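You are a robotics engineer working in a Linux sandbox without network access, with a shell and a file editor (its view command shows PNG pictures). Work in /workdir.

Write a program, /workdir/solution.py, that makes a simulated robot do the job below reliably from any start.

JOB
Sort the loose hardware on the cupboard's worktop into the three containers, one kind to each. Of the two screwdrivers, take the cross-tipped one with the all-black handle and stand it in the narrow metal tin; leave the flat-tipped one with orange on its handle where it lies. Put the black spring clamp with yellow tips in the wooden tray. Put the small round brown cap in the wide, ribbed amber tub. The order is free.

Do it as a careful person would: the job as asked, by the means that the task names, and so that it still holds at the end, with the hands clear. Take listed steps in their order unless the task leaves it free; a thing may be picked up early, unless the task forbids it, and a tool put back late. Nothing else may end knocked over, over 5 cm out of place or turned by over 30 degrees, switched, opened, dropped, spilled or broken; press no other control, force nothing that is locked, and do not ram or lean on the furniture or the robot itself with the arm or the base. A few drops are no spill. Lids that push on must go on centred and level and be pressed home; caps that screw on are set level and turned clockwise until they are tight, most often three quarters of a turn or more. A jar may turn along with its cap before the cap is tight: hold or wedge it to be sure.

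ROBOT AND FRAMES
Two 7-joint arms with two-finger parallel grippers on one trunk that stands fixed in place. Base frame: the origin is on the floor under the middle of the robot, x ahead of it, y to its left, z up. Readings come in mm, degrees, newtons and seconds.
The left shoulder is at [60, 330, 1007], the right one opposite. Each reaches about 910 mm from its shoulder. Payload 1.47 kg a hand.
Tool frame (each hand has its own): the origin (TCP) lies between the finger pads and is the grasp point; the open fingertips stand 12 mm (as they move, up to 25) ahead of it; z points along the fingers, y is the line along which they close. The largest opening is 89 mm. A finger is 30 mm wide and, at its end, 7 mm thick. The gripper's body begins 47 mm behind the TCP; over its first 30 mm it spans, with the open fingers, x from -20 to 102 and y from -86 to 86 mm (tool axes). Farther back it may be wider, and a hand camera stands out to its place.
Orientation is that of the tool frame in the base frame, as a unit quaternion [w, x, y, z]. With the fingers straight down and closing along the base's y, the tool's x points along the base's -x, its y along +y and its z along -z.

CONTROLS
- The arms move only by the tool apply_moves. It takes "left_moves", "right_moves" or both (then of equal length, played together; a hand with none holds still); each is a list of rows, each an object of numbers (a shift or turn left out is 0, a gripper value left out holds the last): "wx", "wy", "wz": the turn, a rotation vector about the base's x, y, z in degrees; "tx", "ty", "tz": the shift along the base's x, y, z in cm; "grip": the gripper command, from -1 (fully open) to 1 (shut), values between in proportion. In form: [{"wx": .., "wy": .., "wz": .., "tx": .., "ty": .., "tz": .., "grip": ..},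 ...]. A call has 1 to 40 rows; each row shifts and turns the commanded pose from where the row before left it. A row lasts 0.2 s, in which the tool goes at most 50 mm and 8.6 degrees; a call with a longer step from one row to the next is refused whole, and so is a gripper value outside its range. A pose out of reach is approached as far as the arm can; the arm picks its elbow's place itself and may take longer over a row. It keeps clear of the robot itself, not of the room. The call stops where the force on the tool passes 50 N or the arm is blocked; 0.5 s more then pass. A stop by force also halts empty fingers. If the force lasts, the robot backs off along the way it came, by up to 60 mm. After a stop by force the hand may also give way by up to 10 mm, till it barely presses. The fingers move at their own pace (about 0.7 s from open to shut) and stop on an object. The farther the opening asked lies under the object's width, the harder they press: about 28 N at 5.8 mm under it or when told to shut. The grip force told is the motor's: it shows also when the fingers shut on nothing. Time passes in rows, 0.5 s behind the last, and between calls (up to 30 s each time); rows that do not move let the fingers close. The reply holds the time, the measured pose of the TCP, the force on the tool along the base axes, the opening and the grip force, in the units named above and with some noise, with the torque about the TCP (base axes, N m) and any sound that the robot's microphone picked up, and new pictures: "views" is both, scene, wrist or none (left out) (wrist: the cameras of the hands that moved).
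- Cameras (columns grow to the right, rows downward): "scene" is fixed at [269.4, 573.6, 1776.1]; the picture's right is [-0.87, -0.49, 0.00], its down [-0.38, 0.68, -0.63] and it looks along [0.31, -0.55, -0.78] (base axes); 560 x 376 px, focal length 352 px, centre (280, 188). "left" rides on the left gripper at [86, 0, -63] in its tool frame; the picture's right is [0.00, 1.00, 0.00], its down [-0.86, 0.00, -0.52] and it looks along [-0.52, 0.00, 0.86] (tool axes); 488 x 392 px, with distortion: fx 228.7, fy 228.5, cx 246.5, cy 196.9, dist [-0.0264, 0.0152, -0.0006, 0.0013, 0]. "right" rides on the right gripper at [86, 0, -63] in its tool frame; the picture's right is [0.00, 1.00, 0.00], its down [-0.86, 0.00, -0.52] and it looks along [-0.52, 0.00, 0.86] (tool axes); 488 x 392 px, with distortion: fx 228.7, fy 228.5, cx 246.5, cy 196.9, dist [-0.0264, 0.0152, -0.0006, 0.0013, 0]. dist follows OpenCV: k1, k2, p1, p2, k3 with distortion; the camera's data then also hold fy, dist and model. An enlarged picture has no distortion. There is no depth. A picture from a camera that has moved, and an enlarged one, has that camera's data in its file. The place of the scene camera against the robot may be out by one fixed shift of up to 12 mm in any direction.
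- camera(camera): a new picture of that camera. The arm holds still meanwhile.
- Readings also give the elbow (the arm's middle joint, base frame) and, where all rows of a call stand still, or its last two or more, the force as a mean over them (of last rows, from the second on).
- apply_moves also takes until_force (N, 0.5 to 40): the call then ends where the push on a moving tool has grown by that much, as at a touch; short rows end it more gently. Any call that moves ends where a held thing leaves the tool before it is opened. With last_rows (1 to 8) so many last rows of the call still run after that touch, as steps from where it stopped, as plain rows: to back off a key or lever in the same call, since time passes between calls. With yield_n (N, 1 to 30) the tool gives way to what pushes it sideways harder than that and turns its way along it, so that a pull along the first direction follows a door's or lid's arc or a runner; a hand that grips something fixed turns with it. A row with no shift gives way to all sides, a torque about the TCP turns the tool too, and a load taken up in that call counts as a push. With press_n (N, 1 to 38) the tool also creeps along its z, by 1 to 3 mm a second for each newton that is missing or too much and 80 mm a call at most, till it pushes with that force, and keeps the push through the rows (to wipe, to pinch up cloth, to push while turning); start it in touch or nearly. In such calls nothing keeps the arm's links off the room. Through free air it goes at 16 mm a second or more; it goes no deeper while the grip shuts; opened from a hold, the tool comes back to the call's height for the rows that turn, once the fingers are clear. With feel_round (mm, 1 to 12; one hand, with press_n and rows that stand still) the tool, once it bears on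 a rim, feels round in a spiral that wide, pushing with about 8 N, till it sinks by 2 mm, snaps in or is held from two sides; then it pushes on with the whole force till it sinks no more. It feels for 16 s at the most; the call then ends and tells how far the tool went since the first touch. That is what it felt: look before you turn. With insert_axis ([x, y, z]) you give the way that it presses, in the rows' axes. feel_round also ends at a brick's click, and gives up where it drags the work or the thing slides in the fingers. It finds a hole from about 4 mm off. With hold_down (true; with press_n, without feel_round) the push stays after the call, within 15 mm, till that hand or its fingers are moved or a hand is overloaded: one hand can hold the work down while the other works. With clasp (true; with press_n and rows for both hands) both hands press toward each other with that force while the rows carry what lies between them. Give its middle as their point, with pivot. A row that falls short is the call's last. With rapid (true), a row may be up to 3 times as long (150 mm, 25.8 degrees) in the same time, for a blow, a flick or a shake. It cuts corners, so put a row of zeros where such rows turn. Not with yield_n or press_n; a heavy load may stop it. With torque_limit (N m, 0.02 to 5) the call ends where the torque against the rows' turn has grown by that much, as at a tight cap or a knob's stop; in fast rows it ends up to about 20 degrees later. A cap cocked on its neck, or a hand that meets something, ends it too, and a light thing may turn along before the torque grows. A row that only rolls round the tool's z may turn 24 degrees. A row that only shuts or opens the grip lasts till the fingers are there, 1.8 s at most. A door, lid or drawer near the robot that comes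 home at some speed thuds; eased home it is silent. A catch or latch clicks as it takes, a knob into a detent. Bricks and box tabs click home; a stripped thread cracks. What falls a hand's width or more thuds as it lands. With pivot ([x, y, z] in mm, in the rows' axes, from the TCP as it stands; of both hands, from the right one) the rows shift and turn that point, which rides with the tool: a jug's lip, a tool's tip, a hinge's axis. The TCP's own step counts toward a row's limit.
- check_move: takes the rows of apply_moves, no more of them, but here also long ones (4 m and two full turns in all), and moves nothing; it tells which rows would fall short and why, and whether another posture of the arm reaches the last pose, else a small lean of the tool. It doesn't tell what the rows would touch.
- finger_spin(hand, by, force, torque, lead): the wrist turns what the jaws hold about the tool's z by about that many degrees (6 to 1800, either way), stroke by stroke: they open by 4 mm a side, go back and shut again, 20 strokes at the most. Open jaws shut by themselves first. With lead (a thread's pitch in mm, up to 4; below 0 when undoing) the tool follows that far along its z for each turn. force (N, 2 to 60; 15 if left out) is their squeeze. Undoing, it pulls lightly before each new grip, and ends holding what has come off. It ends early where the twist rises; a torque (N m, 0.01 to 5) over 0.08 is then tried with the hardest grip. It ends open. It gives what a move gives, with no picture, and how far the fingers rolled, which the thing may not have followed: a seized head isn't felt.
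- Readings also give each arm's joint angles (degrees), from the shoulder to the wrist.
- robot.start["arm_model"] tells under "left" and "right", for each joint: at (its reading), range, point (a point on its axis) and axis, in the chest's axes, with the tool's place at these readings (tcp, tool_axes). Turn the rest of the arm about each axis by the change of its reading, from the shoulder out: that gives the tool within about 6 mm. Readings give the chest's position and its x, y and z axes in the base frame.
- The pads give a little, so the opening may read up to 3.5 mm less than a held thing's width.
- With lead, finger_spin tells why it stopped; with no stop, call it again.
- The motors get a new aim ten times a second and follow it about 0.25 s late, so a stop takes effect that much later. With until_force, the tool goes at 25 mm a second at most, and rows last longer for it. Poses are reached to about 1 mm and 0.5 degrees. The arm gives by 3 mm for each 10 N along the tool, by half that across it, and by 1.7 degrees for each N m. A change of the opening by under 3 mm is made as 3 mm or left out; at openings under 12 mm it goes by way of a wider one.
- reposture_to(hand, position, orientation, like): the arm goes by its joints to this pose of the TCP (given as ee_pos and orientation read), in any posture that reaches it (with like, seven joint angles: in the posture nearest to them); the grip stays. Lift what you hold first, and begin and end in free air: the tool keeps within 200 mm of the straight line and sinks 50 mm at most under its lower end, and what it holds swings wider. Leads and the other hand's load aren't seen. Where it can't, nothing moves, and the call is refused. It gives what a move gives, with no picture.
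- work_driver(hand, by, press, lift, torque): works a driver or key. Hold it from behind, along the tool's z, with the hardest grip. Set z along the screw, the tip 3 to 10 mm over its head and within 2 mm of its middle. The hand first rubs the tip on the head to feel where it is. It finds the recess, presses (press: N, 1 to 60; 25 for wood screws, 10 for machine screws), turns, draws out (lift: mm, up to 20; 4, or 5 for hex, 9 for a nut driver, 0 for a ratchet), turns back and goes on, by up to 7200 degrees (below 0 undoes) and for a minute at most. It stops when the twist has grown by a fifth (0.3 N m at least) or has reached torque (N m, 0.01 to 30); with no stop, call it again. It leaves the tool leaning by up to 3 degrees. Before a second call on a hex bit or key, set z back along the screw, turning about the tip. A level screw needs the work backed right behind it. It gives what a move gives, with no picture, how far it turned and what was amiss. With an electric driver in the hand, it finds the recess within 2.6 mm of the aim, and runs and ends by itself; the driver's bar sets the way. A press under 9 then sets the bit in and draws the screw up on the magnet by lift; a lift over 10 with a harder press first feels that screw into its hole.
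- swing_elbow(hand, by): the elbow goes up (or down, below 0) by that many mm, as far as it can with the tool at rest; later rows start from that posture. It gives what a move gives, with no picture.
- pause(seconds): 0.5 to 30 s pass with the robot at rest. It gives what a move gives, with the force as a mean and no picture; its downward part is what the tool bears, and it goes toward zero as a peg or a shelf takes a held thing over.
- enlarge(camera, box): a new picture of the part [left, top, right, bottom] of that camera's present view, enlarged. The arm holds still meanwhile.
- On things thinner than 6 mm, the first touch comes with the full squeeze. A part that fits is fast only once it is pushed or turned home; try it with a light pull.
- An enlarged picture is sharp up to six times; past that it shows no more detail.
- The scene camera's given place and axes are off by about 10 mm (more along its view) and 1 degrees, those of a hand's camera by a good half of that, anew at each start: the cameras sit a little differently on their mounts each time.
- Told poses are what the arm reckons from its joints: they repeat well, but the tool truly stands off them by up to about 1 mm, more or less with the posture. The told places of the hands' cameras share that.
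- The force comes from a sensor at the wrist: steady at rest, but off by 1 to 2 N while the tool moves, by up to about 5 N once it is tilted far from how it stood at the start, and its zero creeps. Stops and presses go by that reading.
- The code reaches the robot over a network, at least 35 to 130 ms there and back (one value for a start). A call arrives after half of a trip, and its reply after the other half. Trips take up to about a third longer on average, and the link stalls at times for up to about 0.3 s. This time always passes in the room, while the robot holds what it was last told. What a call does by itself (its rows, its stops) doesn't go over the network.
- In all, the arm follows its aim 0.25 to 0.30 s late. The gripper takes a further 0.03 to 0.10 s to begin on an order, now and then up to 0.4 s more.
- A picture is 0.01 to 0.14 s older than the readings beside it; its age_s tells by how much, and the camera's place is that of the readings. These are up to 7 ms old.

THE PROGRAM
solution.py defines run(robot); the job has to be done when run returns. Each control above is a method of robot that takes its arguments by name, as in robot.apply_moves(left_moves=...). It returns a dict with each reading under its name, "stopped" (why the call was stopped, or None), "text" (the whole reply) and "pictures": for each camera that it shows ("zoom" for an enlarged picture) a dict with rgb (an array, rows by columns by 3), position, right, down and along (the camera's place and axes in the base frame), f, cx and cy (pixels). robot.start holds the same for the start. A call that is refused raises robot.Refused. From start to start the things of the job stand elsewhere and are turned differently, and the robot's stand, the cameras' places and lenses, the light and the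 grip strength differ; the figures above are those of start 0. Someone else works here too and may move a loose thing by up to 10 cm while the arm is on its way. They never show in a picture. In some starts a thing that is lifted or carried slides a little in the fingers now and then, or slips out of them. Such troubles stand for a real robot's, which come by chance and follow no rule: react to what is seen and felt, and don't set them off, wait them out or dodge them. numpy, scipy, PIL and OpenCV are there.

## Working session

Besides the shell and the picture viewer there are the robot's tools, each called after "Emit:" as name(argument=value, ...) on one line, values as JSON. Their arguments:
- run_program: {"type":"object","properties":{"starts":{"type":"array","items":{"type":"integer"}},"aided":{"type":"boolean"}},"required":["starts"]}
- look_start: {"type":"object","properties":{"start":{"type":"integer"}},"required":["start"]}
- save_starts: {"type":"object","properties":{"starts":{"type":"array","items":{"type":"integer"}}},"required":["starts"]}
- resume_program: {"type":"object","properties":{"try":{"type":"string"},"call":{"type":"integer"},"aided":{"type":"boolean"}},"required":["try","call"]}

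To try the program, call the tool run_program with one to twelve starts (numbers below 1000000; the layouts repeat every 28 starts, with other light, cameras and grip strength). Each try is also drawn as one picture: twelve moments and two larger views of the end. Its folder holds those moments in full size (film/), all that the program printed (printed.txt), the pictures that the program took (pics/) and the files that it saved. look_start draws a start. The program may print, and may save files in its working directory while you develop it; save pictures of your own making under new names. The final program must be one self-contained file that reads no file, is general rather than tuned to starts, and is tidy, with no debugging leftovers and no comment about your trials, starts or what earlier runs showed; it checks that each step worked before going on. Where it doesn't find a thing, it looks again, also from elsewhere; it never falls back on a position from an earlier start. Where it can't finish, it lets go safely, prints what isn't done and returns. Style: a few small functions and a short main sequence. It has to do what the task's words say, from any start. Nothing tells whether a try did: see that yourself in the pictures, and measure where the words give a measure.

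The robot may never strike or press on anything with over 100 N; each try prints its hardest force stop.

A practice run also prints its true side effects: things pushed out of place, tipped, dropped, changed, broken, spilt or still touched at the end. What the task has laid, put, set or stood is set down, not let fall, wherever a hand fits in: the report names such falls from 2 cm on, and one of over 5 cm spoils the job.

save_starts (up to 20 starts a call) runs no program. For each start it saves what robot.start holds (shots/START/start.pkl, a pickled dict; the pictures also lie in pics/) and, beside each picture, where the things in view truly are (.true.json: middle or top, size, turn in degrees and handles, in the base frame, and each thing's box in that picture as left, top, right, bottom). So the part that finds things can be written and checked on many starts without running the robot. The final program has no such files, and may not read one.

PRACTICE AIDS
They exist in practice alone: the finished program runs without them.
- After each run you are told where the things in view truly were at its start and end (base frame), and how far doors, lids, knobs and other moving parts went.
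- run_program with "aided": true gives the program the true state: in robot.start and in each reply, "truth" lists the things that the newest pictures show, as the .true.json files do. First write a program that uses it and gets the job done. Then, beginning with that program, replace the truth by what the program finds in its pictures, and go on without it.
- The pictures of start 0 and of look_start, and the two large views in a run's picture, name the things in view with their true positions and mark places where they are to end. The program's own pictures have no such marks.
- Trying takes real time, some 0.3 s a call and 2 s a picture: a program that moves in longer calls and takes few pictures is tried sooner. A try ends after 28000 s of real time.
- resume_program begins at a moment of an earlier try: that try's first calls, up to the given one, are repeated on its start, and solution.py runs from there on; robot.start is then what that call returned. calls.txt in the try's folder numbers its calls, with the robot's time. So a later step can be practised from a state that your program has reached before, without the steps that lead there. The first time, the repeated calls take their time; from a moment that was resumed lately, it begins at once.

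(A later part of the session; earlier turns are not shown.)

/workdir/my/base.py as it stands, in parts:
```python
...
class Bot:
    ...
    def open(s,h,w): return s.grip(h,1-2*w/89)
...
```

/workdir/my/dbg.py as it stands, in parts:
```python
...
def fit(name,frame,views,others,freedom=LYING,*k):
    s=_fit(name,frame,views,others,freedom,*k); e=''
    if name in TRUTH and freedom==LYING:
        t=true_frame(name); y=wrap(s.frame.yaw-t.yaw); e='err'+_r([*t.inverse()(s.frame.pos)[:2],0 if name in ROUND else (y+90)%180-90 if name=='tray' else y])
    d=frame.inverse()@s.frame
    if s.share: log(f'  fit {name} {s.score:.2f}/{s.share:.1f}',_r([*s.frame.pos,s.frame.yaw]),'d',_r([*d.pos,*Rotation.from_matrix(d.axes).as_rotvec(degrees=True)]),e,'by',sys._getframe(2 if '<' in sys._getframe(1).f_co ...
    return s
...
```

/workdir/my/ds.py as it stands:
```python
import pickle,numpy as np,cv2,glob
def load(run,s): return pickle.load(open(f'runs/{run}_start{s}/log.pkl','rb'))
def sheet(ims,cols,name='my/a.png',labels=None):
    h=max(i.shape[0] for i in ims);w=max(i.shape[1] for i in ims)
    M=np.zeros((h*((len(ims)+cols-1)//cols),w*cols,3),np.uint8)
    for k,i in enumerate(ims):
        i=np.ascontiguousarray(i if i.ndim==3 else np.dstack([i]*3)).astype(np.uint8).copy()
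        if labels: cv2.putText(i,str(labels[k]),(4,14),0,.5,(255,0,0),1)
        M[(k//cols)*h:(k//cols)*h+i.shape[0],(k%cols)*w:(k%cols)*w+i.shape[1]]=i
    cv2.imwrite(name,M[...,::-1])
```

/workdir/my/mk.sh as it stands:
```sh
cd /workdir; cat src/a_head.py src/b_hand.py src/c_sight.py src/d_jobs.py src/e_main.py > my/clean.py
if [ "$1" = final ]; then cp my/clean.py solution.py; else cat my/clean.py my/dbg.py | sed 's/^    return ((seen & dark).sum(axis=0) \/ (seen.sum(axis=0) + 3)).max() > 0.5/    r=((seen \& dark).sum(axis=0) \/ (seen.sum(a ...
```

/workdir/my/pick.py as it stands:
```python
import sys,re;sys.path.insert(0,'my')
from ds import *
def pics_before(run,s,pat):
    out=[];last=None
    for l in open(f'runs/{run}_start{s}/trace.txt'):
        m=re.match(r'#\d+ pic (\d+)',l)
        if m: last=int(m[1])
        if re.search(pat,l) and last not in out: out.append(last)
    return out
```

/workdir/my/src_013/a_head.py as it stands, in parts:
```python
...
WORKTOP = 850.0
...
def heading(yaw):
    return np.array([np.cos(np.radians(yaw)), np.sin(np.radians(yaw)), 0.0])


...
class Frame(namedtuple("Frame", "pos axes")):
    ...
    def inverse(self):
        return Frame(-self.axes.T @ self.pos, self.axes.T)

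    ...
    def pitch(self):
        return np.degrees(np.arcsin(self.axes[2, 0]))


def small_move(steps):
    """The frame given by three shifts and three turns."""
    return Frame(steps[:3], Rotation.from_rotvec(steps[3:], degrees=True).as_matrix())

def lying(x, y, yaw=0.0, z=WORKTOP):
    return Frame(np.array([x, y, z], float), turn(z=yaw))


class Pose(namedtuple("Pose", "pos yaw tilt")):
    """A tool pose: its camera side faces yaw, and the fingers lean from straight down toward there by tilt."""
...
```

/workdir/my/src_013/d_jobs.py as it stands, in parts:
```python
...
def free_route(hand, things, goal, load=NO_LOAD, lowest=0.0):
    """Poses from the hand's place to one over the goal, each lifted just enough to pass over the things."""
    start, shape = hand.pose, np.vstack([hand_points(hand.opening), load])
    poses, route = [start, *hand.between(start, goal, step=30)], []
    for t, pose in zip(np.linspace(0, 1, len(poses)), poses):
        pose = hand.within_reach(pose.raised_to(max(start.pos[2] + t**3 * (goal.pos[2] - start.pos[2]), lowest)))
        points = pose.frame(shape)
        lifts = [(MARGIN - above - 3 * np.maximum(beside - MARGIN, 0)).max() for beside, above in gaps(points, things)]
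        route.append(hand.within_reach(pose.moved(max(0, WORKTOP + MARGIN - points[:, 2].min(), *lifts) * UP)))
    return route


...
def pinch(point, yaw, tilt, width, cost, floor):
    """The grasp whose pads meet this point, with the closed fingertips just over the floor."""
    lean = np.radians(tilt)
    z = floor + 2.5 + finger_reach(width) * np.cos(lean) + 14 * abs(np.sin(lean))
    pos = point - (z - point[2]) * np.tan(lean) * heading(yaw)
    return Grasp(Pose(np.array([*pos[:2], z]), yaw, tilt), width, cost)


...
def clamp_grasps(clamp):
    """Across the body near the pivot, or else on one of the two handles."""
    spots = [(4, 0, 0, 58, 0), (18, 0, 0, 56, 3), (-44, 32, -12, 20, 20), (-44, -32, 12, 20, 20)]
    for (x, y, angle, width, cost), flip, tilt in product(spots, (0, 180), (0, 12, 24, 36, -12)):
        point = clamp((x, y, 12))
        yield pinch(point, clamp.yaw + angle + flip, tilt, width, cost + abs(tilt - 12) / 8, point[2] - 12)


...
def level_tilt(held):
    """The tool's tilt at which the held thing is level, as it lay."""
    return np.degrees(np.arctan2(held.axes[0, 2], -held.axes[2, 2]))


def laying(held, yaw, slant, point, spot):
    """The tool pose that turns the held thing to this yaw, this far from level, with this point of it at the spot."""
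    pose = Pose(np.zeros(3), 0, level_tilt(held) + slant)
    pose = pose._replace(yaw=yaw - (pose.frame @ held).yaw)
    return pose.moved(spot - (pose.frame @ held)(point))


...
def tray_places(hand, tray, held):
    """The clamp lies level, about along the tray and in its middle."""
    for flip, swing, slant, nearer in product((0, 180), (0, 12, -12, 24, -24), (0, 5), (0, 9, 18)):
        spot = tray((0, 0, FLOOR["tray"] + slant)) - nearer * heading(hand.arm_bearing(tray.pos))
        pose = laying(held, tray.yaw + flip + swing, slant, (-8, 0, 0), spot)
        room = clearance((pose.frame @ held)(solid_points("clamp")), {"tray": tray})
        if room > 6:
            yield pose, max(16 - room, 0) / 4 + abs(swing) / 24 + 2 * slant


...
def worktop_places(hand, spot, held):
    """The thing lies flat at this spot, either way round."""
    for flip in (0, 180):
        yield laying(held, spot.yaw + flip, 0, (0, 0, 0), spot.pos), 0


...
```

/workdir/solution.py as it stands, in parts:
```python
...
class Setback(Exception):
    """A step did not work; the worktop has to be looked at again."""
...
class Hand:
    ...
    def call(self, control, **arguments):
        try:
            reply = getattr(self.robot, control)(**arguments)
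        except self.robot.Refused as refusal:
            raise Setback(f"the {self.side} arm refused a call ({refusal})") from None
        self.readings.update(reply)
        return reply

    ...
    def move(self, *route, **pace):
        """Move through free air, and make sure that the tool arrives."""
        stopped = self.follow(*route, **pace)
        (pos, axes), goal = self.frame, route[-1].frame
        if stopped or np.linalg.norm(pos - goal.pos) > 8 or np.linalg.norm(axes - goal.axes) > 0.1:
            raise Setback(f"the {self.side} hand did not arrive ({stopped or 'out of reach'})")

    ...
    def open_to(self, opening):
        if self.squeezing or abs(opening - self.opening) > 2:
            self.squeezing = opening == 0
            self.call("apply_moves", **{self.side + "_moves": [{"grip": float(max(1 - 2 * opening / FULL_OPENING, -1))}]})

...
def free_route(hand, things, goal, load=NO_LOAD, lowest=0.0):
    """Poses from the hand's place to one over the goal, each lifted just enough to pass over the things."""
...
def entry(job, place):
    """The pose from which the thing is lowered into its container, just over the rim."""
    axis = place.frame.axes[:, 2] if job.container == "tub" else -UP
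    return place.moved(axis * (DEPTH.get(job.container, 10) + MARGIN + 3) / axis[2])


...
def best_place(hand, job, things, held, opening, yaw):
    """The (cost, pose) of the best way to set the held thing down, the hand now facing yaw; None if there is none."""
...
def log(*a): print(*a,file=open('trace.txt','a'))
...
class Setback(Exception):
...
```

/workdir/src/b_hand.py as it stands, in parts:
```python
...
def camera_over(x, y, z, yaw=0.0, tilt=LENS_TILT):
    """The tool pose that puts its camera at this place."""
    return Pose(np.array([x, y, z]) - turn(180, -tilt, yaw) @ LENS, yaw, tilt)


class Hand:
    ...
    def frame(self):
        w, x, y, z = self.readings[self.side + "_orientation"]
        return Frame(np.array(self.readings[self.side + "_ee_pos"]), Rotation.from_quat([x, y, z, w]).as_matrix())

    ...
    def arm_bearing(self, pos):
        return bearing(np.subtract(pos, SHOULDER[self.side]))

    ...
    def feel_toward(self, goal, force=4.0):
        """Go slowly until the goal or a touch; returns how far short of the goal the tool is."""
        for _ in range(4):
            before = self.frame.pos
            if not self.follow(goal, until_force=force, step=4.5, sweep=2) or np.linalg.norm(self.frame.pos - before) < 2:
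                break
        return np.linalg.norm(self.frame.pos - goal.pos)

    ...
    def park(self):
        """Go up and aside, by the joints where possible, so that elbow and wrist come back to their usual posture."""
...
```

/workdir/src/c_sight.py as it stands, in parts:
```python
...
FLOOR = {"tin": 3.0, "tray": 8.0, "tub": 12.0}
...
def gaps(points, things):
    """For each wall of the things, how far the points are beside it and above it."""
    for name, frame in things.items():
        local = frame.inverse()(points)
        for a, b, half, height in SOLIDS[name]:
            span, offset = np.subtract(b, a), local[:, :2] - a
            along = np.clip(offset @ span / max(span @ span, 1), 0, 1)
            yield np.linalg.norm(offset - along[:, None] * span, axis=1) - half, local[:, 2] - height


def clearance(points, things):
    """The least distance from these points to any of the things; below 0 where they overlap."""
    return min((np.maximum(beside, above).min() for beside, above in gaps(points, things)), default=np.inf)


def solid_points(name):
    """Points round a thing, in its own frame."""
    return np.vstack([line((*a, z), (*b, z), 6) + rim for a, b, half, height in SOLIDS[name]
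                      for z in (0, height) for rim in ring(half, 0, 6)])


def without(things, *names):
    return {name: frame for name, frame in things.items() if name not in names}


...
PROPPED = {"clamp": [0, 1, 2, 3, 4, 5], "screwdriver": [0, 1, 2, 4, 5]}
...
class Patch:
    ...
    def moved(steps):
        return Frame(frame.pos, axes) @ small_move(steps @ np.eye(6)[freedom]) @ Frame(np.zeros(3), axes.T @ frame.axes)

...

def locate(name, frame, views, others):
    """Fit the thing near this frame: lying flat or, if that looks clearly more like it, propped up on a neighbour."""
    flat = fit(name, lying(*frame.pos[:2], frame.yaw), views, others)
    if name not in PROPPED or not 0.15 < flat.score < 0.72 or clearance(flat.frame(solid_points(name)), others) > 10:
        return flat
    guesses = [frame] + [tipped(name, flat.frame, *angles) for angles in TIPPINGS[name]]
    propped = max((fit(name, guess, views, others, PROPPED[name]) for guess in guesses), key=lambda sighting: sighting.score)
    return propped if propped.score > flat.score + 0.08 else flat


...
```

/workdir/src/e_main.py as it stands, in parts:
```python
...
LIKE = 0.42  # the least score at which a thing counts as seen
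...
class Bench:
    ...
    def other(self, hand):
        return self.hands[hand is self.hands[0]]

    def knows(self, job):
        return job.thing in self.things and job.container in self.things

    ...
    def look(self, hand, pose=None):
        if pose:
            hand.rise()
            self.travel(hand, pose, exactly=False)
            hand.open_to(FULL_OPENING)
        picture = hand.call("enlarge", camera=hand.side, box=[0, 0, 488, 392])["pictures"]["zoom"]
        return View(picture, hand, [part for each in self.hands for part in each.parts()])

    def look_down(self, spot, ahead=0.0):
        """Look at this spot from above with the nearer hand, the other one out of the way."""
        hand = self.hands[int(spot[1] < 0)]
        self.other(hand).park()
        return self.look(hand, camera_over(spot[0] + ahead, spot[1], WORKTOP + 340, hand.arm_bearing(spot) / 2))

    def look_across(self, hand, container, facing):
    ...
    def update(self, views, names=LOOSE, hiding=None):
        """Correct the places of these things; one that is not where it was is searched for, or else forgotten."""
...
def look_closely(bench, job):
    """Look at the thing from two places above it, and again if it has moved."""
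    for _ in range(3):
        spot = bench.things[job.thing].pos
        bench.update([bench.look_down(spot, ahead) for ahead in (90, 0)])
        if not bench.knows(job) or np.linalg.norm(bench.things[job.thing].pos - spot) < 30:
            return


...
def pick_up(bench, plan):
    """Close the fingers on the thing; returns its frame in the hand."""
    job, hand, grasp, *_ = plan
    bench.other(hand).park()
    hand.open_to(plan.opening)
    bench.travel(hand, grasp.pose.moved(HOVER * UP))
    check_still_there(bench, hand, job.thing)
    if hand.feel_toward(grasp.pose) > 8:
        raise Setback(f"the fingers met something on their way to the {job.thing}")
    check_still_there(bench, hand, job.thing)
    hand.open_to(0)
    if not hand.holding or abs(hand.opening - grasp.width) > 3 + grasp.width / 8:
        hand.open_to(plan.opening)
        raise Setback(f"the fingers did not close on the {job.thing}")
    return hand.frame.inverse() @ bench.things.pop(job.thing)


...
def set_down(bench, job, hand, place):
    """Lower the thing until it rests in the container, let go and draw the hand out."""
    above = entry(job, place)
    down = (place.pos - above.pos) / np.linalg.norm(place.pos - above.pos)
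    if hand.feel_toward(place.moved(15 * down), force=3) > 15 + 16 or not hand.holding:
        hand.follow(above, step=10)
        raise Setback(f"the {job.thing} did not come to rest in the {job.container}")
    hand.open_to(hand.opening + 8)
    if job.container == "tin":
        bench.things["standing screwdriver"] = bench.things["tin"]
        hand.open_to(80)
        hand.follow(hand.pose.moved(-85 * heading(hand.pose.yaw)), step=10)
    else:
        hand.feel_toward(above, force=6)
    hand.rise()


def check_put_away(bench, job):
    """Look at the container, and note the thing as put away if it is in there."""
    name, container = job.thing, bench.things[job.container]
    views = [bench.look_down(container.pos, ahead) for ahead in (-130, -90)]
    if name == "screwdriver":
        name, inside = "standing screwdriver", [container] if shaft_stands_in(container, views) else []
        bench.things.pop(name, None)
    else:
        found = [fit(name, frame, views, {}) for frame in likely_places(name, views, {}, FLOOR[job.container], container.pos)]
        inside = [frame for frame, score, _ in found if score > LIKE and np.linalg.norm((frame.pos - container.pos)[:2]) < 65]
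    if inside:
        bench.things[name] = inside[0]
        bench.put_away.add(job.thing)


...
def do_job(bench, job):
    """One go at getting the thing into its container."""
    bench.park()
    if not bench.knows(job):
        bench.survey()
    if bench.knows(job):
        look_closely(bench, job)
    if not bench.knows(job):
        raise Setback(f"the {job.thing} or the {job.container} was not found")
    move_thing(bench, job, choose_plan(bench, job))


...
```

```bash
cd /workdir && python - <<'EOF'
import re
def sub(path, old, new, count=1):
    s=open(path).read()
    assert s.count(old)>=1, (path, old)
    open(path,'w').write(s.replace(old,new) if count==0 else s.replace(old,new,count))
A,B,C,D,E=['src/'+n for n in ('a_head.py','b_hand.py','c_sight.py','d_jobs.py','e_main.py')]
import glob
def find(old):
    return [p for p in (A,B,C,D,E) if old in open(p).read()][0]
def rep(old,new): sub(find(old),old,new)

rep('''        return np.degrees(np.arcsin(self.axes[2, 0]))
''','''        return np.degrees(np.arcsin(self.axes[2, 0]))

    @property
    def roll(self):
        return np.degrees(np.arcsin(self.axes[2, 1]))
''')
rep('''    """For each wall of the things, how far the points are beside it and above it."""''',
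    '''    """For each wall of the things, how far the points are beside it, above it and below it."""''')
rep('''axis=1) - half, local[:, 2] - height
''','''axis=1) - half, local[:, 2] - height, -local[:, 2]
''')
rep('''    return min((np.maximum(beside, above).min() for beside, above in gaps(points, things)), default=np.inf)''',
    '''    return min((np.max(gap, axis=0).min() for gap in gaps(points, things)), default=np.inf)''')
rep('''.max() for beside, above in gaps(points, things)]''','''.max() for beside, above, _ in gaps(points, things)]''')
rep('''def locate(name, frame, views, others):
    """Fit the thing near this frame: lying flat or, if that looks clearly more like it, propped up on a neighbour."""
    flat = fit(name, lying(*frame.pos[:2], frame.yaw), views, others)
    if name not in PROPPED or not 0.15 < flat.score < 0.72 or clearance(flat.frame(solid_points(name)), others) > 10:
        return flat
''','''def may_lean(name, frame, others):
    """Whether the thing is a long one and so near to another that it could be propped up on it."""
    return name in PROPPED and clearance(frame(solid_points(name)), others) < 6


def locate(name, frame, views, others):
    """Fit the thing near this frame: lying flat or, if that looks clearly more like it, propped up on a neighbour."""
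    flat = fit(name, lying(*frame.pos[:2], frame.yaw), views, others)
    if flat.score < 0.15 or not may_lean(name, flat.frame, others):
        return flat
''')
rep('''    """Across the body near the pivot, or else on one of the two handles."""
    spots = [(4, 0, 0, 58, 0), (18, 0, 0, 56, 3), (-44, 32, -12, 20, 20), (-44, -32, 12, 20, 20)]
    for (x, y, angle, width, cost), flip, tilt in product(spots, (0, 180), (0, 12, 24, 36, -12)):
        point = clamp((x, y, 12))
        yield pinch(point, clamp.yaw + angle + flip, tilt, width, cost + abs(tilt - 12) / 8, point[2] - 12)
''','''    """Across the body near the pivot, or else on one of the two handles or on the jaws."""
    spots = [(4, 0, 0, 58, 0), (18, 0, 0, 56, 3), (-44, 32, -12, 20, 20), (-44, -32, 12, 20, 20), (46, 0, 0, 50, 30)]
    flat, on_edge, _ = abs(heading(clamp.roll))
    for (x, y, angle, width, cost), flip, tilt in product(spots, (0, 180), (0, 12, 24, 36, -12)):
        point = clamp((x, y, 12))
        floor = max(point[2] - 12 - width * on_edge / 3, WORKTOP)
        yield pinch(point, clamp.yaw + angle * flat + flip, tilt, width * flat + 18 * on_edge, cost + abs(tilt - 12) / 8, floor)
''')
rep('''    return np.degrees(np.arctan2(held.axes[0, 2], -held.axes[2, 2]))


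def laying(held, yaw, slant, point, spot):
    """The tool pose that turns the held thing to this yaw, this far from level, with this point of it at the spot."""
    pose = Pose(np.zeros(3), 0, level_tilt(held) + slant)
    pose = pose._replace(yaw=yaw - (pose.frame @ held).yaw)
    return pose.moved(spot - (pose.frame @ held)(point))
''','''    x, _, z = max(held.axes.T[:2], key=lambda axis: abs(axis[0]))
    return np.degrees(np.arctan(z / x))


def laying(held, yaw, slant, shape, spot):
    """The tool pose that turns the held thing to this yaw, this far from level, and rests its shape on the spot."""
    pose = Pose(np.zeros(3), 0, level_tilt(held) + slant)
    pose = pose._replace(yaw=yaw - (pose.frame @ held).yaw)
    x, y, z = (pose.frame @ held)(shape).T
    return pose.moved(spot - (x.mean(), y.mean(), z.min()))
''')
rep('''    for flip, swing, slant, nearer in product((0, 180), (0, 12, -12, 24, -24), (0, 5), (0, 9, 18)):
        spot = tray((0, 0, FLOOR["tray"] + slant)) - nearer * heading(hand.arm_bearing(tray.pos))
        pose = laying(held, tray.yaw + flip + swing, slant, (-8, 0, 0), spot)
        room = clearance((pose.frame @ held)(solid_points("clamp")), {"tray": tray})
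''','''    shape = solid_points("clamp")
    for flip, swing, slant, nearer in product((0, 180), (0, 12, -12, 24, -24), (0, 5), (0, 9, 18)):
        spot = tray((0, 0, FLOOR["tray"])) - nearer * heading(hand.arm_bearing(tray.pos))
        pose = laying(held, tray.yaw + flip + swing, slant, shape, spot)
        room = clearance((pose.frame @ held)(shape), {"tray": tray})
''')
rep('''laying(held, spot.yaw + flip, 0, (0, 0, 0), spot.pos), 0''','''laying(held, spot.yaw + flip, 0, np.zeros((1, 3)), spot.pos), 0''')
rep('''    def look_down(self, spot, ahead=0.0):
        """Look at this spot from above with the nearer hand, the other one out of the way."""
        hand = self.hands[int(spot[1] < 0)]
        self.other(hand).park()
        return self.look(hand, camera_over(spot[0] + ahead, spot[1], WORKTOP + 340, hand.arm_bearing(spot) / 2))
''','''    def look_down(self, spot, offsets):
        """Look at this spot from places above it with the nearer hand, the other one out of the way."""
        hand = self.hands[int(spot[1] < 0)]
        self.other(hand).park()
        return [self.look(hand, camera_over(*spot[:2] + offset, WORKTOP + 340, hand.arm_bearing(spot) / 2)) for offset in offsets]
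''')
rep('''    """Look at the thing from two places above it, and again if it has moved."""
    for _ in range(3):
        spot = bench.things[job.thing].pos
        bench.update([bench.look_down(spot, ahead) for ahead in (90, 0)])
        if not bench.knows(job) or np.linalg.norm(bench.things[job.thing].pos - spot) < 30:
            return
''','''    """Look at the thing from above, from its sides too if it may be propped up, and again if it has moved."""
    sides = []
    for _ in range(4):
        before = bench.things[job.thing]
        bench.update(bench.look_down(before.pos, [(90, 0), *sides, (0, 0)]))
        if not bench.knows(job):
            return
        now = bench.things[job.thing]
        if not sides and may_lean(job.thing, now, without(bench.things, job.thing)):
            sides = [(-40, 130), (-40, -130)]
        elif np.linalg.norm(now.pos - before.pos) < 30:
            return
''')
rep('''    if not hand.holding or abs(hand.opening - grasp.width) > 3 + grasp.width / 8:
''','''    slack = 3 + grasp.width / 8 + 0.7 * abs(bench.things[job.thing].roll)
    if not hand.holding or abs(hand.opening - grasp.width) > slack:
''')
rep('''    if hand.feel_toward(place.moved(15 * down), force=3) > 15 + 16 or not hand.holding:''',
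    '''    if hand.feel_toward(place.moved(25 * down), force=3) > 25 + 16 or not hand.holding:''')
rep('''    views = [bench.look_down(container.pos, ahead) for ahead in (-130, -90)]
''','''    bench.park()
    views = bench.look_down(container.pos, [(-130, 0), (-90, 0)])
''')
rep('''        inside = [frame for frame, score, _ in found if score > LIKE and np.linalg.norm((frame.pos - container.pos)[:2]) < 65]
''','''        inside = [frame for frame, score, _ in found if score > LIKE and lies_within(name, frame, job.container, container)]
''')
rep('''def check_put_away(bench, job):''','''def lies_within(name, frame, container, place):
    """Whether all of the thing is between the container's walls."""
    x, y, _ = abs(place.inverse()(frame(solid_points(name)))).T
    return max(x.max() - 97, y.max() - 77) < 8 if container == "tray" else np.hypot(x, y).max() < 92


def check_put_away(bench, job):''')
EOF
sh my/mk.sh; cat my/dbg.py; cat my/t14.py | head -60; cat my/st.py
```

```text
1048 my/clean.py


# ---- DEBUG (not in the final file)
import pickle, time, traceback
def log(*a): print(*a,file=open('trace.txt','a'))
TRUTH={}; PICS=[]
NAMES={'cross screwdriver':'screwdriver','spring clamp':'clamp','lid':'cap','swab tin':'tin','wooden tray':'tray','wax tub':'tub','amber glue tub':'tub','flat screwdriver':'flat screwdriver'}
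def note_truth(rep):
    for t in rep.get('truth',[]):
        n=NAMES.get(t['name'])
        if n and ('centre' in t or n not in TRUTH or 'centre' not in TRUTH[n] or n in('tub','tin')):
            c=t.get('centre',t.get('top')); o=TRUTH.get(n)
            if o and 'centre' in o and 'centre' not in t and np.hypot(*np.subtract(c,o['centre'])[:2])<2: continue
            TRUTH[n]=t
def true_frame(n):
    t=TRUTH[n]; c=t.get('centre',t.get('top')); yaw=t['yaw'] if 'centre' in t else 90
    f=lying(c[0],c[1],yaw)
    return Frame(f((8,-22.5,0)),f.axes) if n=='clamp' else f
def _r(a): return '['+' '.join(str(int(round(v))) for v in a)+']'
class Spy:
    def __init__(s,robot): s.r=robot; s.start=robot.start; s.Refused=robot.Refused; s.n=0; s.st=dict(robot.start); note_truth(robot.start)
    def __getattr__(s,k):
        def f(**kw):
            rep=getattr(s.r,k)(**kw); s.n+=1; note_truth(rep); s.st.update(rep)
            if k=='apply_moves':
                h='left' if 'left_moves' in kw else 'right'; rows=kw[h+'_moves']
                log(f"#{s.n} t={rep['t']} {h[0]} n={len(rows)}",'g=%.2f'%rows[-1]['grip'] if 'grip' in rows[-1] else '', 'uf' if 'until_force' in kw else '',_r(rep[h+'_ee_pos']),'j',_r(rep[h+'_joint angles']),'el',_r(rep[h+'_elbow']),'w',rep[h+'_width'],rep[h+'_finger_force'],'F',rep[h+'_force'],(rep['stopped'] or '')[11:70],*[f'{a}={b}' for a,b in rep.items() if 'sound' in a])
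            elif k=='reposture_to': h=kw['hand']; log(f'#{s.n} swing',h[0],_r(rep[h+'_joint angles']),_r(rep[h+'_elbow']),rep['stopped'] or '')
            elif k=='check_move':
                if 'fall short' in rep['text']: log(f'#{s.n} check',rep['text'][:160])
            elif rep.get('pictures'):
                log(f'#{s.n} pic {len(PICS)}',kw['camera'])
                PICS.append(dict(n=s.n,cam=kw.get('camera'),box=kw.get('box'),pic=list(rep['pictures'].values())[0],truth=dict(TRUTH),seen=[t['name'] for t in rep.get('truth',[])],st={a:b for a,b in s.st.items() if a not in('pictures','truth','text','arm_model')}))
            return rep
        return f
_fit=fit
def fit(name,frame,views,others,freedom=LYING,*k):
    s=_fit(name,frame,views,others,freedom,*k); e=''
    if name in TRUTH and freedom==LYING:
        t=true_frame(name); y=wrap(s.frame.yaw-t.yaw); e='err'+_r([*t.inverse()(s.frame.pos)[:2],0 if name in ROUND else (y+90)%180-90 if name=='tray' else y])
    d=frame.inverse()@s.frame
    if s.share: log(f'  fit {name} {s.score:.2f}/{s.share:.1f}',_r([*s.frame.pos,s.frame.yaw]),'d',_r([*d.pos,*Rotation.from_matrix(d.axes).as_rotvec(degrees=True)]),e,'by',sys._getframe(2 if '<' in sys._getframe(1).f_code.co_name else 1).f_code.co_name)
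    return s
import sys
_cal=calibrate
def calibrate(hand,views): _cal(hand,views); log('CAL',hand.side,np.round(hand.mount_error,2).tolist()); PICS[-1]['cal']=hand.mount_error
_cp=choose_plan
def choose_plan(b,job):
    p=_cp(b,job); g=p.grasp.pose; log('PLAN',job.thing,p.job.container,p.hand.side,_r([*g.pos,g.yaw,g.tilt]),p.grasp.width,p.opening,'->',_r([*p.place.pos,p.place.yaw,p.place.tilt])); return p
class Setback(Exception):
    def __init__(s,*a): super().__init__(*a); log('SETBACK',*a); print('sb:',a[0][:48]+('..slip' if 'left the tool' in a[0] else ''))
_run=run
def run(robot):
    try: _run(Spy(robot))
    finally: pickle.dump(PICS,open('log.pkl','wb'))
exec(open('my/lib.py').read()); exec(open('my/pick.py').read())
def case(run,s,name,a,b,close=None):
    L=load(run,s); H=mkhands()
    for e in L[:b]:
        if 'cal' in e: H[e['cam']].mount_error=e['cal']
    for e in L[:8]: mkview(e,H)
    V=[mkview(e,H) for e in L[a:b]]; T=tframes(L[b-1]['truth']); t=L[b-1]['truth'][name]
    o=without(T,name,'cap')
    if name=='screwdriver': o['clamp']=o['clamp']._replace(pos=o['clamp'].pos+8*UP)
    show=lambda r:f"{r.score:.2f} {r.frame((-4,0,15.5) if name!='clamp' else (0,0,0))} {Rotation.from_matrix(r.frame.axes).as_euler('xyz',degrees=True)}" if r.frame else None
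    t0=time.time(); r=search(name,V,o); print(run,s,t['centre'],t['yaw'],t['tilt'],'->',show(r),'%.1fs'%(time.time()-t0))
    if close:
        W=[mkview(L[i],H) for i in close]
        for f in (r.frame,lying(*r.frame.pos[:2],r.frame.yaw)): print('    close',show(locate(name,f,W,o)))
    return [overlay(v,e['pic']['rgb'],name,r.frame) for v,e in list(zip(V,L[a:b]))[1:4]]
case('009',19,'screwdriver',30,38,(44,46)); case('011',18,'screwdriver',30,38,(38,39))
i=pics_before('013',27,'was not found')[0]; j=pics_before('013',27,'was not found')[1]; print(i,j)
ims=case('013',27,'clamp',i-9,i-1,(i-1,i)); case('013',27,'clamp',j-7,j+1)
sheet(ims,3)
import sys,glob,re,collections
# per-run statistics from the traces
for d in sorted(glob.glob(f'runs/{sys.argv[1]}_start*'),key=lambda p:int(p.split('start')[1])):
    T=open(d+'/trace.txt').read().splitlines(); o=collections.defaultdict(list); el=9999; F=0
    for l in T:
        m=re.match(r'  fit (.*) ([\d.]+)/([\d.]+) .* by (\w+)',l)
        if m and m[4] in('check_still_there','check_held','check_put_away'): o[m[4][6:9]+':'+m[1][:3]].append(m[2][1:])
        if l.startswith('SHAFT'): o['shaft'].append(l[7:])
        m=re.search(r'el \[\S+ \S+ (\S+)\]',l)
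        if m: el=min(el,int(m[1]))
        m=re.search(r'F \[(.*?)\]',l)
        if m: F=max(F,sum(float(v)**2 for v in m[1].split(','))**.5)
    print(d.split('start')[1],*[k+' '+','.join(v) for k,v in o.items()],'el',el,'F%.0f'%F,sep=' ')
```

```bash
cd /workdir && cat > my/stress.py <<'EOF'

# ---- practice only: let go part way along the carry, to exercise the recovery
DROPS={'clamp':1,'screwdriver':1,'cap':1}; FRAC={'clamp':(.45,.8),'screwdriver':(.2,.7),'cap':(.3,.8)}
_lu=line_up
def line_up(bench,job,hand,held):
    if DROPS[job.thing]>0:
        DROPS[job.thing]-=1
        rng=np.random.default_rng(int(abs(hand.pose.pos).sum()*7))
        place=best_place(hand,job,bench.things,held,hand.opening,hand.pose.yaw)[1]
        route=free_route(hand,bench.things,entry(job,place),held(solid_points(job.thing)))
        k=max(1,int(len(route)*rng.uniform(*FRAC[job.thing])))
        if job.thing=='clamp':
            d=[abs(abs(bench.things['tray'].inverse()((p.frame@held).pos)[:2]/(105,85)).max()-rng.uniform(.9,1.35)) for p in route]; k=int(np.argmin(d))+1
        hand.move(*route[:k]); hand.open_to(hand.opening+20); hand.call('pause',seconds=1); log('DROPPED',job.thing)
        raise Setback('X '+job.thing)
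    return _lu(bench,job,hand,held)
EOF
sh my/mk.sh && cat my/stress.py >> solution.py && python my/t14.py 2>&1 | tail -12; rm -f trace.txt
```

```text
1048 my/clean.py
009 19 [471.0, 134.0, 887.0] 47.0 20 -> 0.74 [470.8 132.6 882.7] [  0.2 -15.3  47.8] 2.3s
    close 0.87 [467.9 141.3 865.5] [ 0.   0.  52.9]
    close 0.87 [467.9 141.3 865.5] [ 0.   0.  52.9]
011 18 [515.0, -124.0, 890.0] 62.0 21 -> 0.76 [ 515.  -120.   882.1] [  1.  -13.7  63.5] 4.6s
    close 0.81 [ 514.5 -122.1  882.6] [  1.  -15.3  62.8]
    close 0.82 [ 513.3 -123.6  883.2] [  0.1 -17.1  63.2]
44 56
013 27 [527.0, 148.0, 863.0] 112.0 54 -> 0.61 [543.5 164.9 867.6] [-51.7   8.4 112.9] 2.6s
    close 0.60 [544.2 163.7 869.8] [-51.2   8.8 112.9]
    close 0.60 [544.  163.6 869.4] [-51.4   8.1 112.8]
013 27 [527.0, 148.0, 863.0] 112.0 54 -> 0.60 [544.1 163.8 871.3] [-50.4   8.3 112.9] 3.6s
```

Emit:
run_program(starts=[27,1,2,3], aided=true)

```text
start 27: the program ran to its end; ended at 499 s after 340 calls; force stops 0; side effects: none; picture: runs/014_start27/film.png
truly, at the start (base frame, mm): cross screwdriver middle [530.0, -65.0, 865.0], turned -87.0 degrees; swab tin top [640.0, -88.0, 853.0], turned 90.0 degrees; spring clamp middle [459.0, 253.0, 863.0], turned 76.0 degrees; wooden tray top [660.0, 92.0, 858.0], turned 88.0 degrees; lid middle [520.0, -238.0, 858.0], turned 90.0 degrees; wax tub top [812.0, -251.0, 862.0], turned 151.0 degrees; swab tin middle [640.0, -88.0, 900.0], turned 90.0 degrees; wooden tray middle [660.0, 92.0, 875.0], turned 90.0 degrees
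truly, at the end (base frame, mm): cross screwdriver middle [692.0, -57.0, 948.0], turned -156.0 degrees; swab tin top [658.0, -71.0, 853.0], turned 110.0 degrees; spring clamp middle [640.0, 94.0, 871.0], turned 90.0 degrees; wooden tray top [659.0, 92.0, 858.0], turned 88.0 degrees; lid middle [855.0, -248.0, 870.0], turned 99.0 degrees; wax tub top [814.0, -251.0, 862.0], turned 151.0 degrees; teaspoon middle [550.0, -550.0, 857.0], turned 170.0 degrees
truly, parts that move: left glue cupboard door turns from 0 (shut) to 108 (open) degrees: 0 at the start, 0 to 0 on the way, 0 at the end; right glue cupboard door turns from 0 (shut) to 108 (open) degrees: 0 at the start, 0 to 0 on the way, 0 at the end
sb: X clamp
sb: X cap
sb: X screwdriver

start 1: the program ran to its end; ended at 687 s after 460 calls; force stops 0; side effects: none; picture: runs/014_start1/film.png
truly, at the start (base frame, mm): cross screwdriver middle [558.0, 53.0, 865.0], turned -68.0 degrees; swab tin top [716.0, 0.0, 853.0], turned 90.0 degrees; spring clamp middle [503.0, 362.0, 863.0], turned -105.0 degrees; wooden tray top [736.0, 180.0, 858.0], turned 88.0 degrees; lid middle [596.0, -150.0, 858.0], turned 90.0 degrees; swab tin middle [716.0, 0.0, 900.0], turned 90.0 degrees
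truly, at the end (base frame, mm): cross screwdriver middle [704.0, 5.0, 955.0], turned 163.0 degrees; swab tin top [716.0, 0.0, 853.0], turned 90.0 degrees; spring clamp middle [705.0, 178.0, 871.0], turned 103.0 degrees; wooden tray top [736.0, 180.0, 858.0], turned 88.0 degrees; lid middle [780.0, -222.0, 870.0], turned 67.0 degrees; teaspoon middle [550.0, -500.0, 857.0], turned 170.0 degrees
truly, parts that move: left glue cupboard door turns from 0 (shut) to 108 (open) degrees: 0 at the start, 0 to 0 on the way, 0 at the end
sb: the clamp is no longer where it lay
sb: the left hand did not arrive (stopped in row 7 (..slip
sb: X cap
sb: X screwdriver
sb: the left hand did not arrive (stopped in row 6 (..slip

start 2: the program ran to its end; ended at 541 s after 361 calls; force stops 0; side effects: none; picture: runs/014_start2/film.png
truly, at the start (base frame, mm): cross screwdriver middle [460.0, -65.0, 865.0], turned 153.0 degrees; swab tin top [625.0, -50.0, 853.0], turned 90.0 degrees; spring clamp middle [436.0, 229.0, 863.0], turned -69.0 degrees; wooden tray top [645.0, 130.0, 858.0], turned 88.0 degrees; lid middle [505.0, -200.0, 858.0], turned 90.0 degrees; wax tub top [787.0, -252.0, 862.0], turned -87.0 degrees; swab tin middle [625.0, -50.0, 900.0], turned 90.0 degrees; wooden tray middle [645.0, 130.0, 875.0], turned 90.0 degrees
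truly, at the end (base frame, mm): cross screwdriver middle [625.0, -46.0, 955.0], turned 67.0 degrees; swab tin top [627.0, -48.0, 853.0], turned 90.0 degrees; spring clamp middle [617.0, 132.0, 871.0], turned 89.0 degrees; wooden tray top [645.0, 130.0, 858.0], turned 88.0 degrees; lid middle [823.0, -249.0, 870.0], turned 100.0 degrees; wax tub top [787.0, -252.0, 862.0], turned -87.0 degrees; teaspoon middle [500.0, -550.0, 857.0], turned 170.0 degrees
truly, parts that move: left glue cupboard door turns from 0 (shut) to 108 (open) degrees: 0 at the start, 0 to 0 on the way, 0 at the end; right glue cupboard door turns from 0 (shut) to 108 (open) degrees: 0 at the start, 0 to 0 on the way, 0 at the end
sb: the clamp is no longer where it lay
sb: X clamp
sb: X cap
sb: X screwdriver

start 3: the program ran to its end; ended at 575 s after 399 calls; force stops 0; side effects: none; picture: runs/014_start3/film.png
truly, at the start (base frame, mm): cross screwdriver middle [510.0, 55.0, 865.0], turned 90.0 degrees; swab tin top [640.0, 35.0, 853.0], turned 90.0 degrees; spring clamp middle [547.0, 383.0, 863.0], turned -4.0 degrees; wooden tray top [660.0, 215.0, 858.0], turned 88.0 degrees; lid middle [520.0, -115.0, 858.0], turned 90.0 degrees; wax tub top [782.0, -232.0, 862.0], turned 134.0 degrees; swab tin middle [640.0, 35.0, 900.0], turned 90.0 degrees; wooden tray middle [660.0, 215.0, 875.0], turned 90.0 degrees
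truly, at the end (base frame, mm): cross screwdriver middle [634.0, 34.0, 955.0], turned 154.0 degrees; swab tin top [641.0, 33.0, 853.0], turned 90.0 degrees; spring clamp middle [677.0, 212.0, 871.0], turned -91.0 degrees; wooden tray top [660.0, 215.0, 858.0], turned 88.0 degrees; lid middle [807.0, -228.0, 870.0], turned 81.0 degrees; wax tub top [782.0, -232.0, 862.0], turned 134.0 degrees; teaspoon middle [550.0, -500.0, 857.0], turned 170.0 degrees
truly, parts that move: left glue cupboard door turns from 0 (shut) to 108 (open) degrees: 0 at the start, 0 to 0 on the way, 0 at the end; right glue cupboard door turns from 0 (shut) to 108 (open) degrees: 0 at the start, 0 to 0 on the way, 0 at the end
sb: X clamp
sb: X cap
sb: X screwdriver
sb: the left arm refused a call (it found no way the
```

View /workdir/runs/014_start27/film.png

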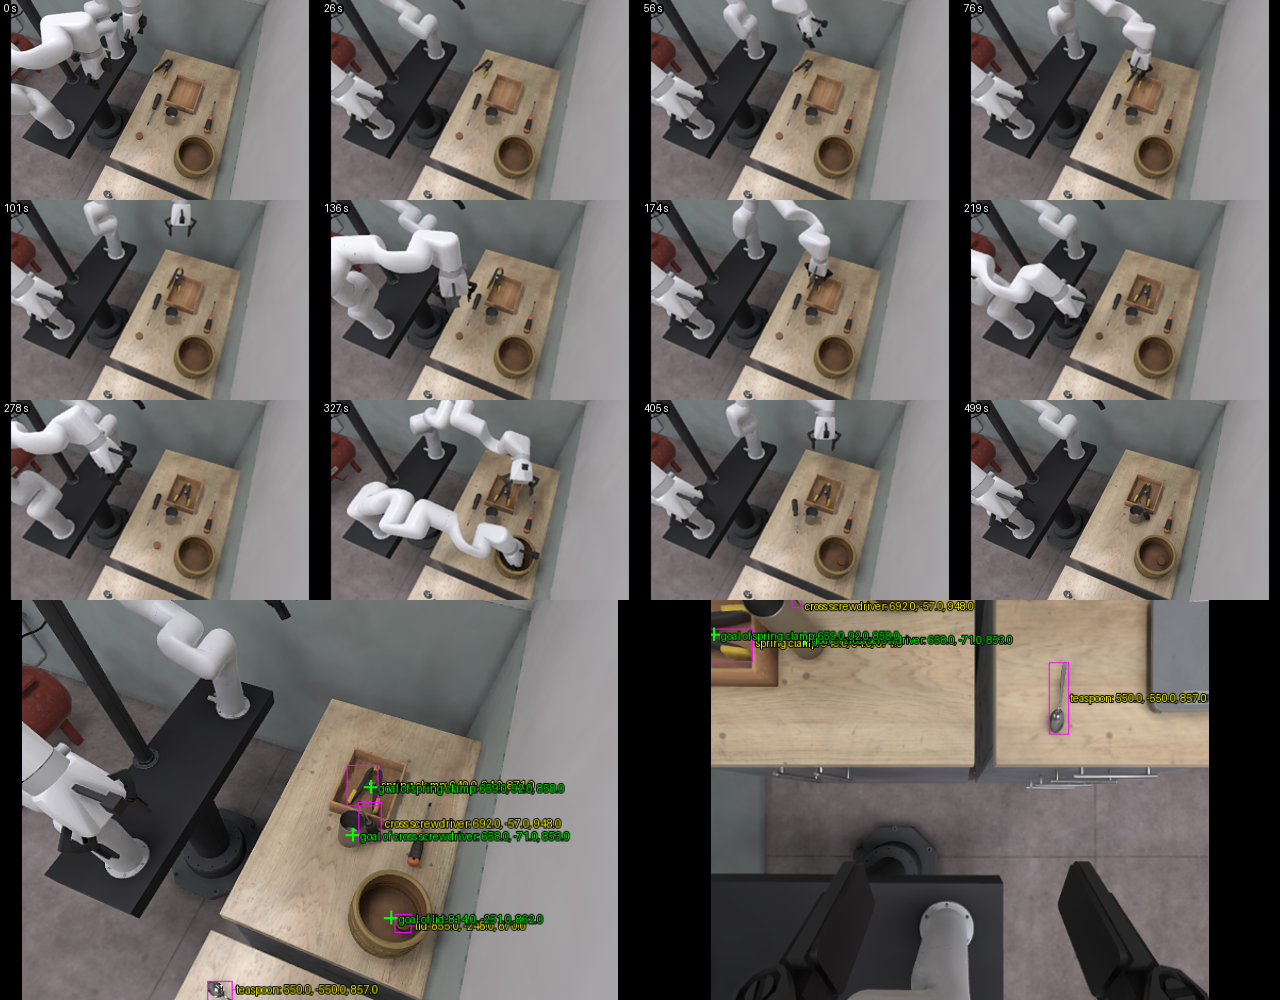

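```bash
cd /workdir && grep -n "PLAN\|DROPPED\|SETBACK\|SHAFT" runs/014_start27/trace.txt; n=$(grep -n "DROPPED screwdriver" runs/014_start27/trace.txt | cut -d: -f1); tail -n +$n runs/014_start27/trace.txt | grep -v "by likely\|by search\|fit t[ur]\|fit flat\| pic " | cut -c1-170 | awk '/^  fit/ && /by (locate|<)/ {if ($3+0<0.5) next} {print}' | tail -45
```

```text
54:PLAN clamp tray left [483 263 876 255 12] 58.0 84.0 -> [650 111 884 -90 12]
68:DROPPED clamp
69:SETBACK X clamp
170:PLAN clamp tray left [588 160 923 267 0] 58.39194956252649 84.39194956252649 -> [658 111 880 -90 37]
220:PLAN cap tub right [514 -240 880 0 25] 38 64 -> [837 -249 892 6 25]
232:DROPPED cap
233:SETBACK X cap
286:PLAN cap tub right [617 -251 880 0 29] 38 64 -> [845 -250 892 6 29]
329:PLAN screwdriver tin right [533 -95 880 -87 -16] 6 32 -> [626 -94 983 23 74]
341:DROPPED screwdriver
342:SETBACK X screwdriver
350:SHAFT 0.28
399:PLAN screwdriver tin right [592 -168 880 -63 -16] 6 32 -> [626 -95 1031 23 74]
437:SHAFT 0.71
#280 swing l [-2 -64 -5 136 -2 78 -5] [-182 328 1180] 
#282 t=417.3 r n=14   [629 -169 1192] j [-2 2 21 90 -12 60 23] el [117 -313 1299] w 88.8 0.1 F [0.1, -0.9, -0.2] 
#285 t=419.8 r n=8   [428 -221 1192] j [2 -40 13 125 1 64 14] el [-88 -323 1265] w 88.8 0.1 F [0.3, -0.9, -0.2] 
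#288 t=422.8 r n=10   [586 -209 1102] j [20 1 -19 101 32 69 -78] el [117 -327 1299] w 88.8 0.1 F [0.8, -0.9, -0.9] 
#291 t=427.2 r n=18   [563 -105 1123] j [29 17 -1 71 -10 92 88] el [178 -265 1272] w 88.8 0.1 F [0.3, -0.1, -0.2] 
CAL right [-0.9, -0.78, -1.65, 0.59, -0.22, -0.22]
  fit tin 0.77/1.0 [640 -89 850 0] d [0 -1 0 0 0 0] err[-1 0 0] by locate
  fit screwdriver 0.77/1.0 [559 -104 850 -63] d [2 0 0 0 0 1] err[6 0 0] by locate
#294 t=437.0 r n=11   [608 -113 1091] j [22 0 1 109 -8 42 16] el [107 -310 1300] w 88.8 0.0 F [0.5, -1.1, -0.6] 
#297 t=439.6 r n=5   [519 -113 1092] j [24 -16 4 125 -10 42 21] el [31 -339 1303] w 88.8 0.1 F [0.4, -1.1, -0.4] 
  fit tin 0.81/1.0 [639 -90 850 0] d [-1 0 0 0 0 0] err[-2 1 0] by locate
  fit screwdriver 0.81/1.0 [559 -104 850 -63] d [0 0 0 0 0 1] err[6 0 0] by locate
PLAN screwdriver tin right [592 -168 880 -63 -16] 6 32 -> [626 -95 1031 23 74]
#300 t=441.4 r n=1 g=0.28  [519 -113 1092] j [24 -16 4 125 -10 42 21] el [31 -339 1303] w 31.9 0.1 F [0.4, -1.1, -0.5] 
#302 t=444.9 r n=14   [592 -168 980] j [11 20 0 90 16 76 69] el [206 -302 1265] w 31.9 0.0 F [0.8, -0.1, -0.3] 
  fit screwdriver 0.83/1.0 [559 -106 850 -63] d [3 -1 0 0 0 -1] err[8 0 0] by check_still_there
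#304 t=450.3 r n=23  uf [592 -168 881] j [13 25 -2 99 19 62 64] el [226 -293 1251] w 31.9 0.0 F [0.8, -0.2, -0.4] 
  fit screwdriver 0.66/1.0 [561 -109 850 -63] d [6 -1 0 0 0 0] err[11 -1 0] by check_still_there
#306 t=451.6 r n=1 g=1.00  [592 -168 881] j [13 25 -2 99 19 62 64] el [226 -293 1251] w 6.1 22.3 F [0.8, -0.2, -0.2] 
#307 t=452.6 r n=2   [592 -168 911] j [13 23 -2 97 18 66 66] el [218 -296 1257] w 6.1 21.3 F [0.8, -0.2, -1.1] 
#309 t=457.8 r n=18   [624 -94 1152] j [-65 -13 74 128 -39 -26 44] el [84 -262 1296] w 6.1 21.7 F [0.7, -2.4, -1.8] 
#311 t=461.9 l n=13   [503 126 1082] j [89 -60 -66 153 15 -6 -69] el [104 574 1172] w 88.8 0.1 F [-1.5, 0.9, -0.6] 
  fit handle 0.09/1.0 [646 -86 1125 23] d [44 0 8 0 18 0]  by check_held
  fit tin 0.93/0.6 [661 -71 850 0] d [22 19 0 0 0 0] err[0 1 0] by locate
#315 t=463.5 r n=3   [646 -75 1153] j [-88 -10 100 123 -34 -24 38] el [110 -268 1294] w 6.1 21.6 F [0.5, -2.3, -1.8] 
#317 t=464.6 l n=2   [523 142 1081] j [90 -61 -68 150 14 -4 -70] el [108 577 1167] w 88.8 0.2 F [-1.3, 1.1, -0.4] 
  fit handle 0.03/1.0 [644 -78 1131 25] d [50 0 34 0 11 0]  by check_held
  fit tin 0.93/0.6 [662 -71 850 0] d [1 0 0 0 0 0] err[-1 0 0] by locate
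#321 t=466.2 r n=3   [647 -76 1153] j [-88 -10 100 123 -34 -24 38] el [109 -268 1294] w 6.1 21.4 F [0.6, -2.6, -1.6] 
#322 t=473.1 r n=33  uf [648 -76 1022] j [-106 -34 114 129 -24 -48 44] el [154 -169 1239] w 6.1 22.2 F [0.3, -2.6, 0.0] row 31 (right hand): the force on the tool changed
#323 t=474.2 r n=4  uf [648 -76 1022] j [-105 -34 114 129 -23 -48 44] el [154 -167 1238] w 6.1 21.6 F [0.4, -2.4, -0.5] row 2 (right hand): the force on the tool changed 
#324 t=475.2 r n=1 g=0.68  [648 -76 1022] j [-105 -33 114 129 -24 -47 44] el [153 -170 1240] w 14.1 0.0 F [0.7, -2.5, -0.9] 
#325 t=476.8 r n=1 g=-0.80  [648 -76 1022] j [-105 -33 114 129 -24 -47 44] el [153 -170 1240] w 80.0 0.1 F [0.7, -2.5, -1.0] 
#326 t=479.2 r n=9   [569 -109 1022] j [-85 -24 97 148 -20 -51 34] el [100 -199 1271] w 80.0 0.2 F [0.5, -2.6, -1.1] 
#327 t=480.4 r n=2   [569 -110 1100] j [-53 -20 63 144 -33 -37 40] el [52 -242 1291] w 80.0 0.0 F [0.4, -2.4, -0.9] 
#328 t=482.2 l n=2   [523 141 1159] j [84 -54 -57 144 16 4 -61] el [79 556 1200] w 88.8 0.1 F [-1.5, 1.0, -0.2] 
#329 swing l [-2 -64 -5 135 -2 78 -6] [-181 326 1182] 
#330 t=486.5 r n=2   [569 -110 1159] j [-36 -20 42 136 -52 -28 56] el [31 -265 1296] w 80.0 0.2 F [0.3, -2.6, -0.9] 
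#331 swing r [-2 -64 -5 136 -2 78 -5] [-182 -328 1181] 
#333 t=493.5 r n=13   [491 -80 1093] j [0 -20 30 125 0 43 19] el [1 -303 1298] w 80.0 0.0 F [0.5, -1.1, -0.7] 
#334 t=494.5 r n=1 g=-1.00  [491 -80 1092] j [0 -20 30 125 0 43 19] el [2 -303 1298] w 88.8 0.0 F [0.6, -1.1, -0.6] 
#337 t=496.1 r n=3   [532 -79 1091] j [-3 -12 32 119 -4 42 21] el [42 -302 1303] w 88.8 0.0 F [0.6, -1.2, -0.8] 
SHAFT 0.71
#339 t=497.2 r n=2   [532 -79 1160] j [-3 -13 30 108 -3 53 19] el [41 -302 1303] w 88.8 0.0 F [0.7, -1.3, -1.0] 
#340 swing r [-2 -64 -5 135 -2 78 -5] [-181 -326 1181] 
```

```bash
cd /workdir && cat my/pick.py; grep -n "def \|^[A-Z]" my/lib.py my/ds.py; cat > my/v2.py <<'EOF'
exec(open('my/lib.py').read())
L=load('014',27)
sheet([e['pic']['rgb'] for e in L if e['n'] in (305,312,313,318,335,338)],3)
EOF
python my/v2.py; rm -f trace.txt
python - <<'EOF'
import glob,re,numpy as np
for f in sorted(glob.glob('runs/0*_start*/trace.txt')):
    T=open(f).read().splitlines(); last=None
    for i,l in enumerate(T):
        m=re.match(r'  fit screwdriver [\d.]+/[\d.]+ \[(\S+) (\S+) ',l)
        if m: last=(float(m[1]),float(m[2]))
        m=re.match(r'PLAN screwdriver.*? \[(\S+) (\S+) (\S+) (\S+) (\S+)\].*-> \[\S+ \S+ (\S+)',l)
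        if m: z=int(m[6]); t=m[5]
        m=re.match(r'  fit handle ([\d.]+)/.* d (\[.*?\])',l)
        if m and int(f[5:8])>=9: print(f[5:8],f.split('start')[1].split('/')[0],z-983+20,m[1],m[2].split()[4],end=' | ')
EOF
```

```text
import sys,re;sys.path.insert(0,'my')
from ds import *
def pics_before(run,s,pat):
    out=[];last=None
    for l in open(f'runs/{run}_start{s}/trace.txt'):
        m=re.match(r'#\d+ pic (\d+)',l)
        if m: last=int(m[1])
        if re.search(pat,l) and last not in out: out.append(last)
    return out
my/lib.py:5:NAMES={'cross screwdriver':'screwdriver','spring clamp':'clamp','lid':'cap','swab tin':'tin','wooden tray':'tray','wax tub':'tub','amber glue tub':'tub','flat screwdriver':'flat screwdriver'}
my/lib.py:6:def tframes(truth):
my/lib.py:14:def mkhands(): return {h:Hand(None,h,{}) for h in('left','right')}
my/lib.py:15:def mkview(e,H):
my/lib.py:18:def err(f,t,n):
my/lib.py:22:def overlay(v,rgb,name,frame,col=(0,255,0),z=1):
my/lib.py:28:def without(t,*n): return {k:v for k,v in t.items() if k not in n}
my/ds.py:2:def load(run,s): return pickle.load(open(f'runs/{run}_start{s}/log.pkl','rb'))
my/ds.py:3:def sheet(ims,cols,name='my/a.png',labels=None):
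009 18 20 0.70 -7 | 009 18 20 0.87 2 | 009 18 20 0.82 -1 | 009 6 20 0.88 -2 | 009 7 20 0.71 5 | 009 7 20 0.62 -1 | 010 19 20 0.85 1 | 010 7 20 0.76 3 | 011 15 20 0.80 1 | 011 17 20 0.74 3 | 011 20 20 0.61 2 | 011 21 20 0.83 2 | 011 22 20 0.71 7 | 011 6 20 0.91 2 | 011 8 18 0.76 1 | 013 10 20 0.83 2 | 013 17 20 0.75 -1 | 013 18 20 0.68 -1 | 013 18 20 0.73 0 | 013 22 20 0.66 4 | 013 23 20 0.82 3 | 013 24 20 0.79 2 | 013 24 20 0.75 0 | 013 25 20 0.71 0 | 013 26 20 0.82 6 | 013 27 20 0.71 2 | 013 4 44 0.77 0 | 013 4 44 0.75 3 | 013 8 18 0.76 6 | 013 8 18 0.79 -2 | 014 1 18 0.76 0 | 014 2 18 0.92 2 | 014 27 68 0.09 18 | 014 27 68 0.03 11 | 014 3 20 0.83 0 | 
```

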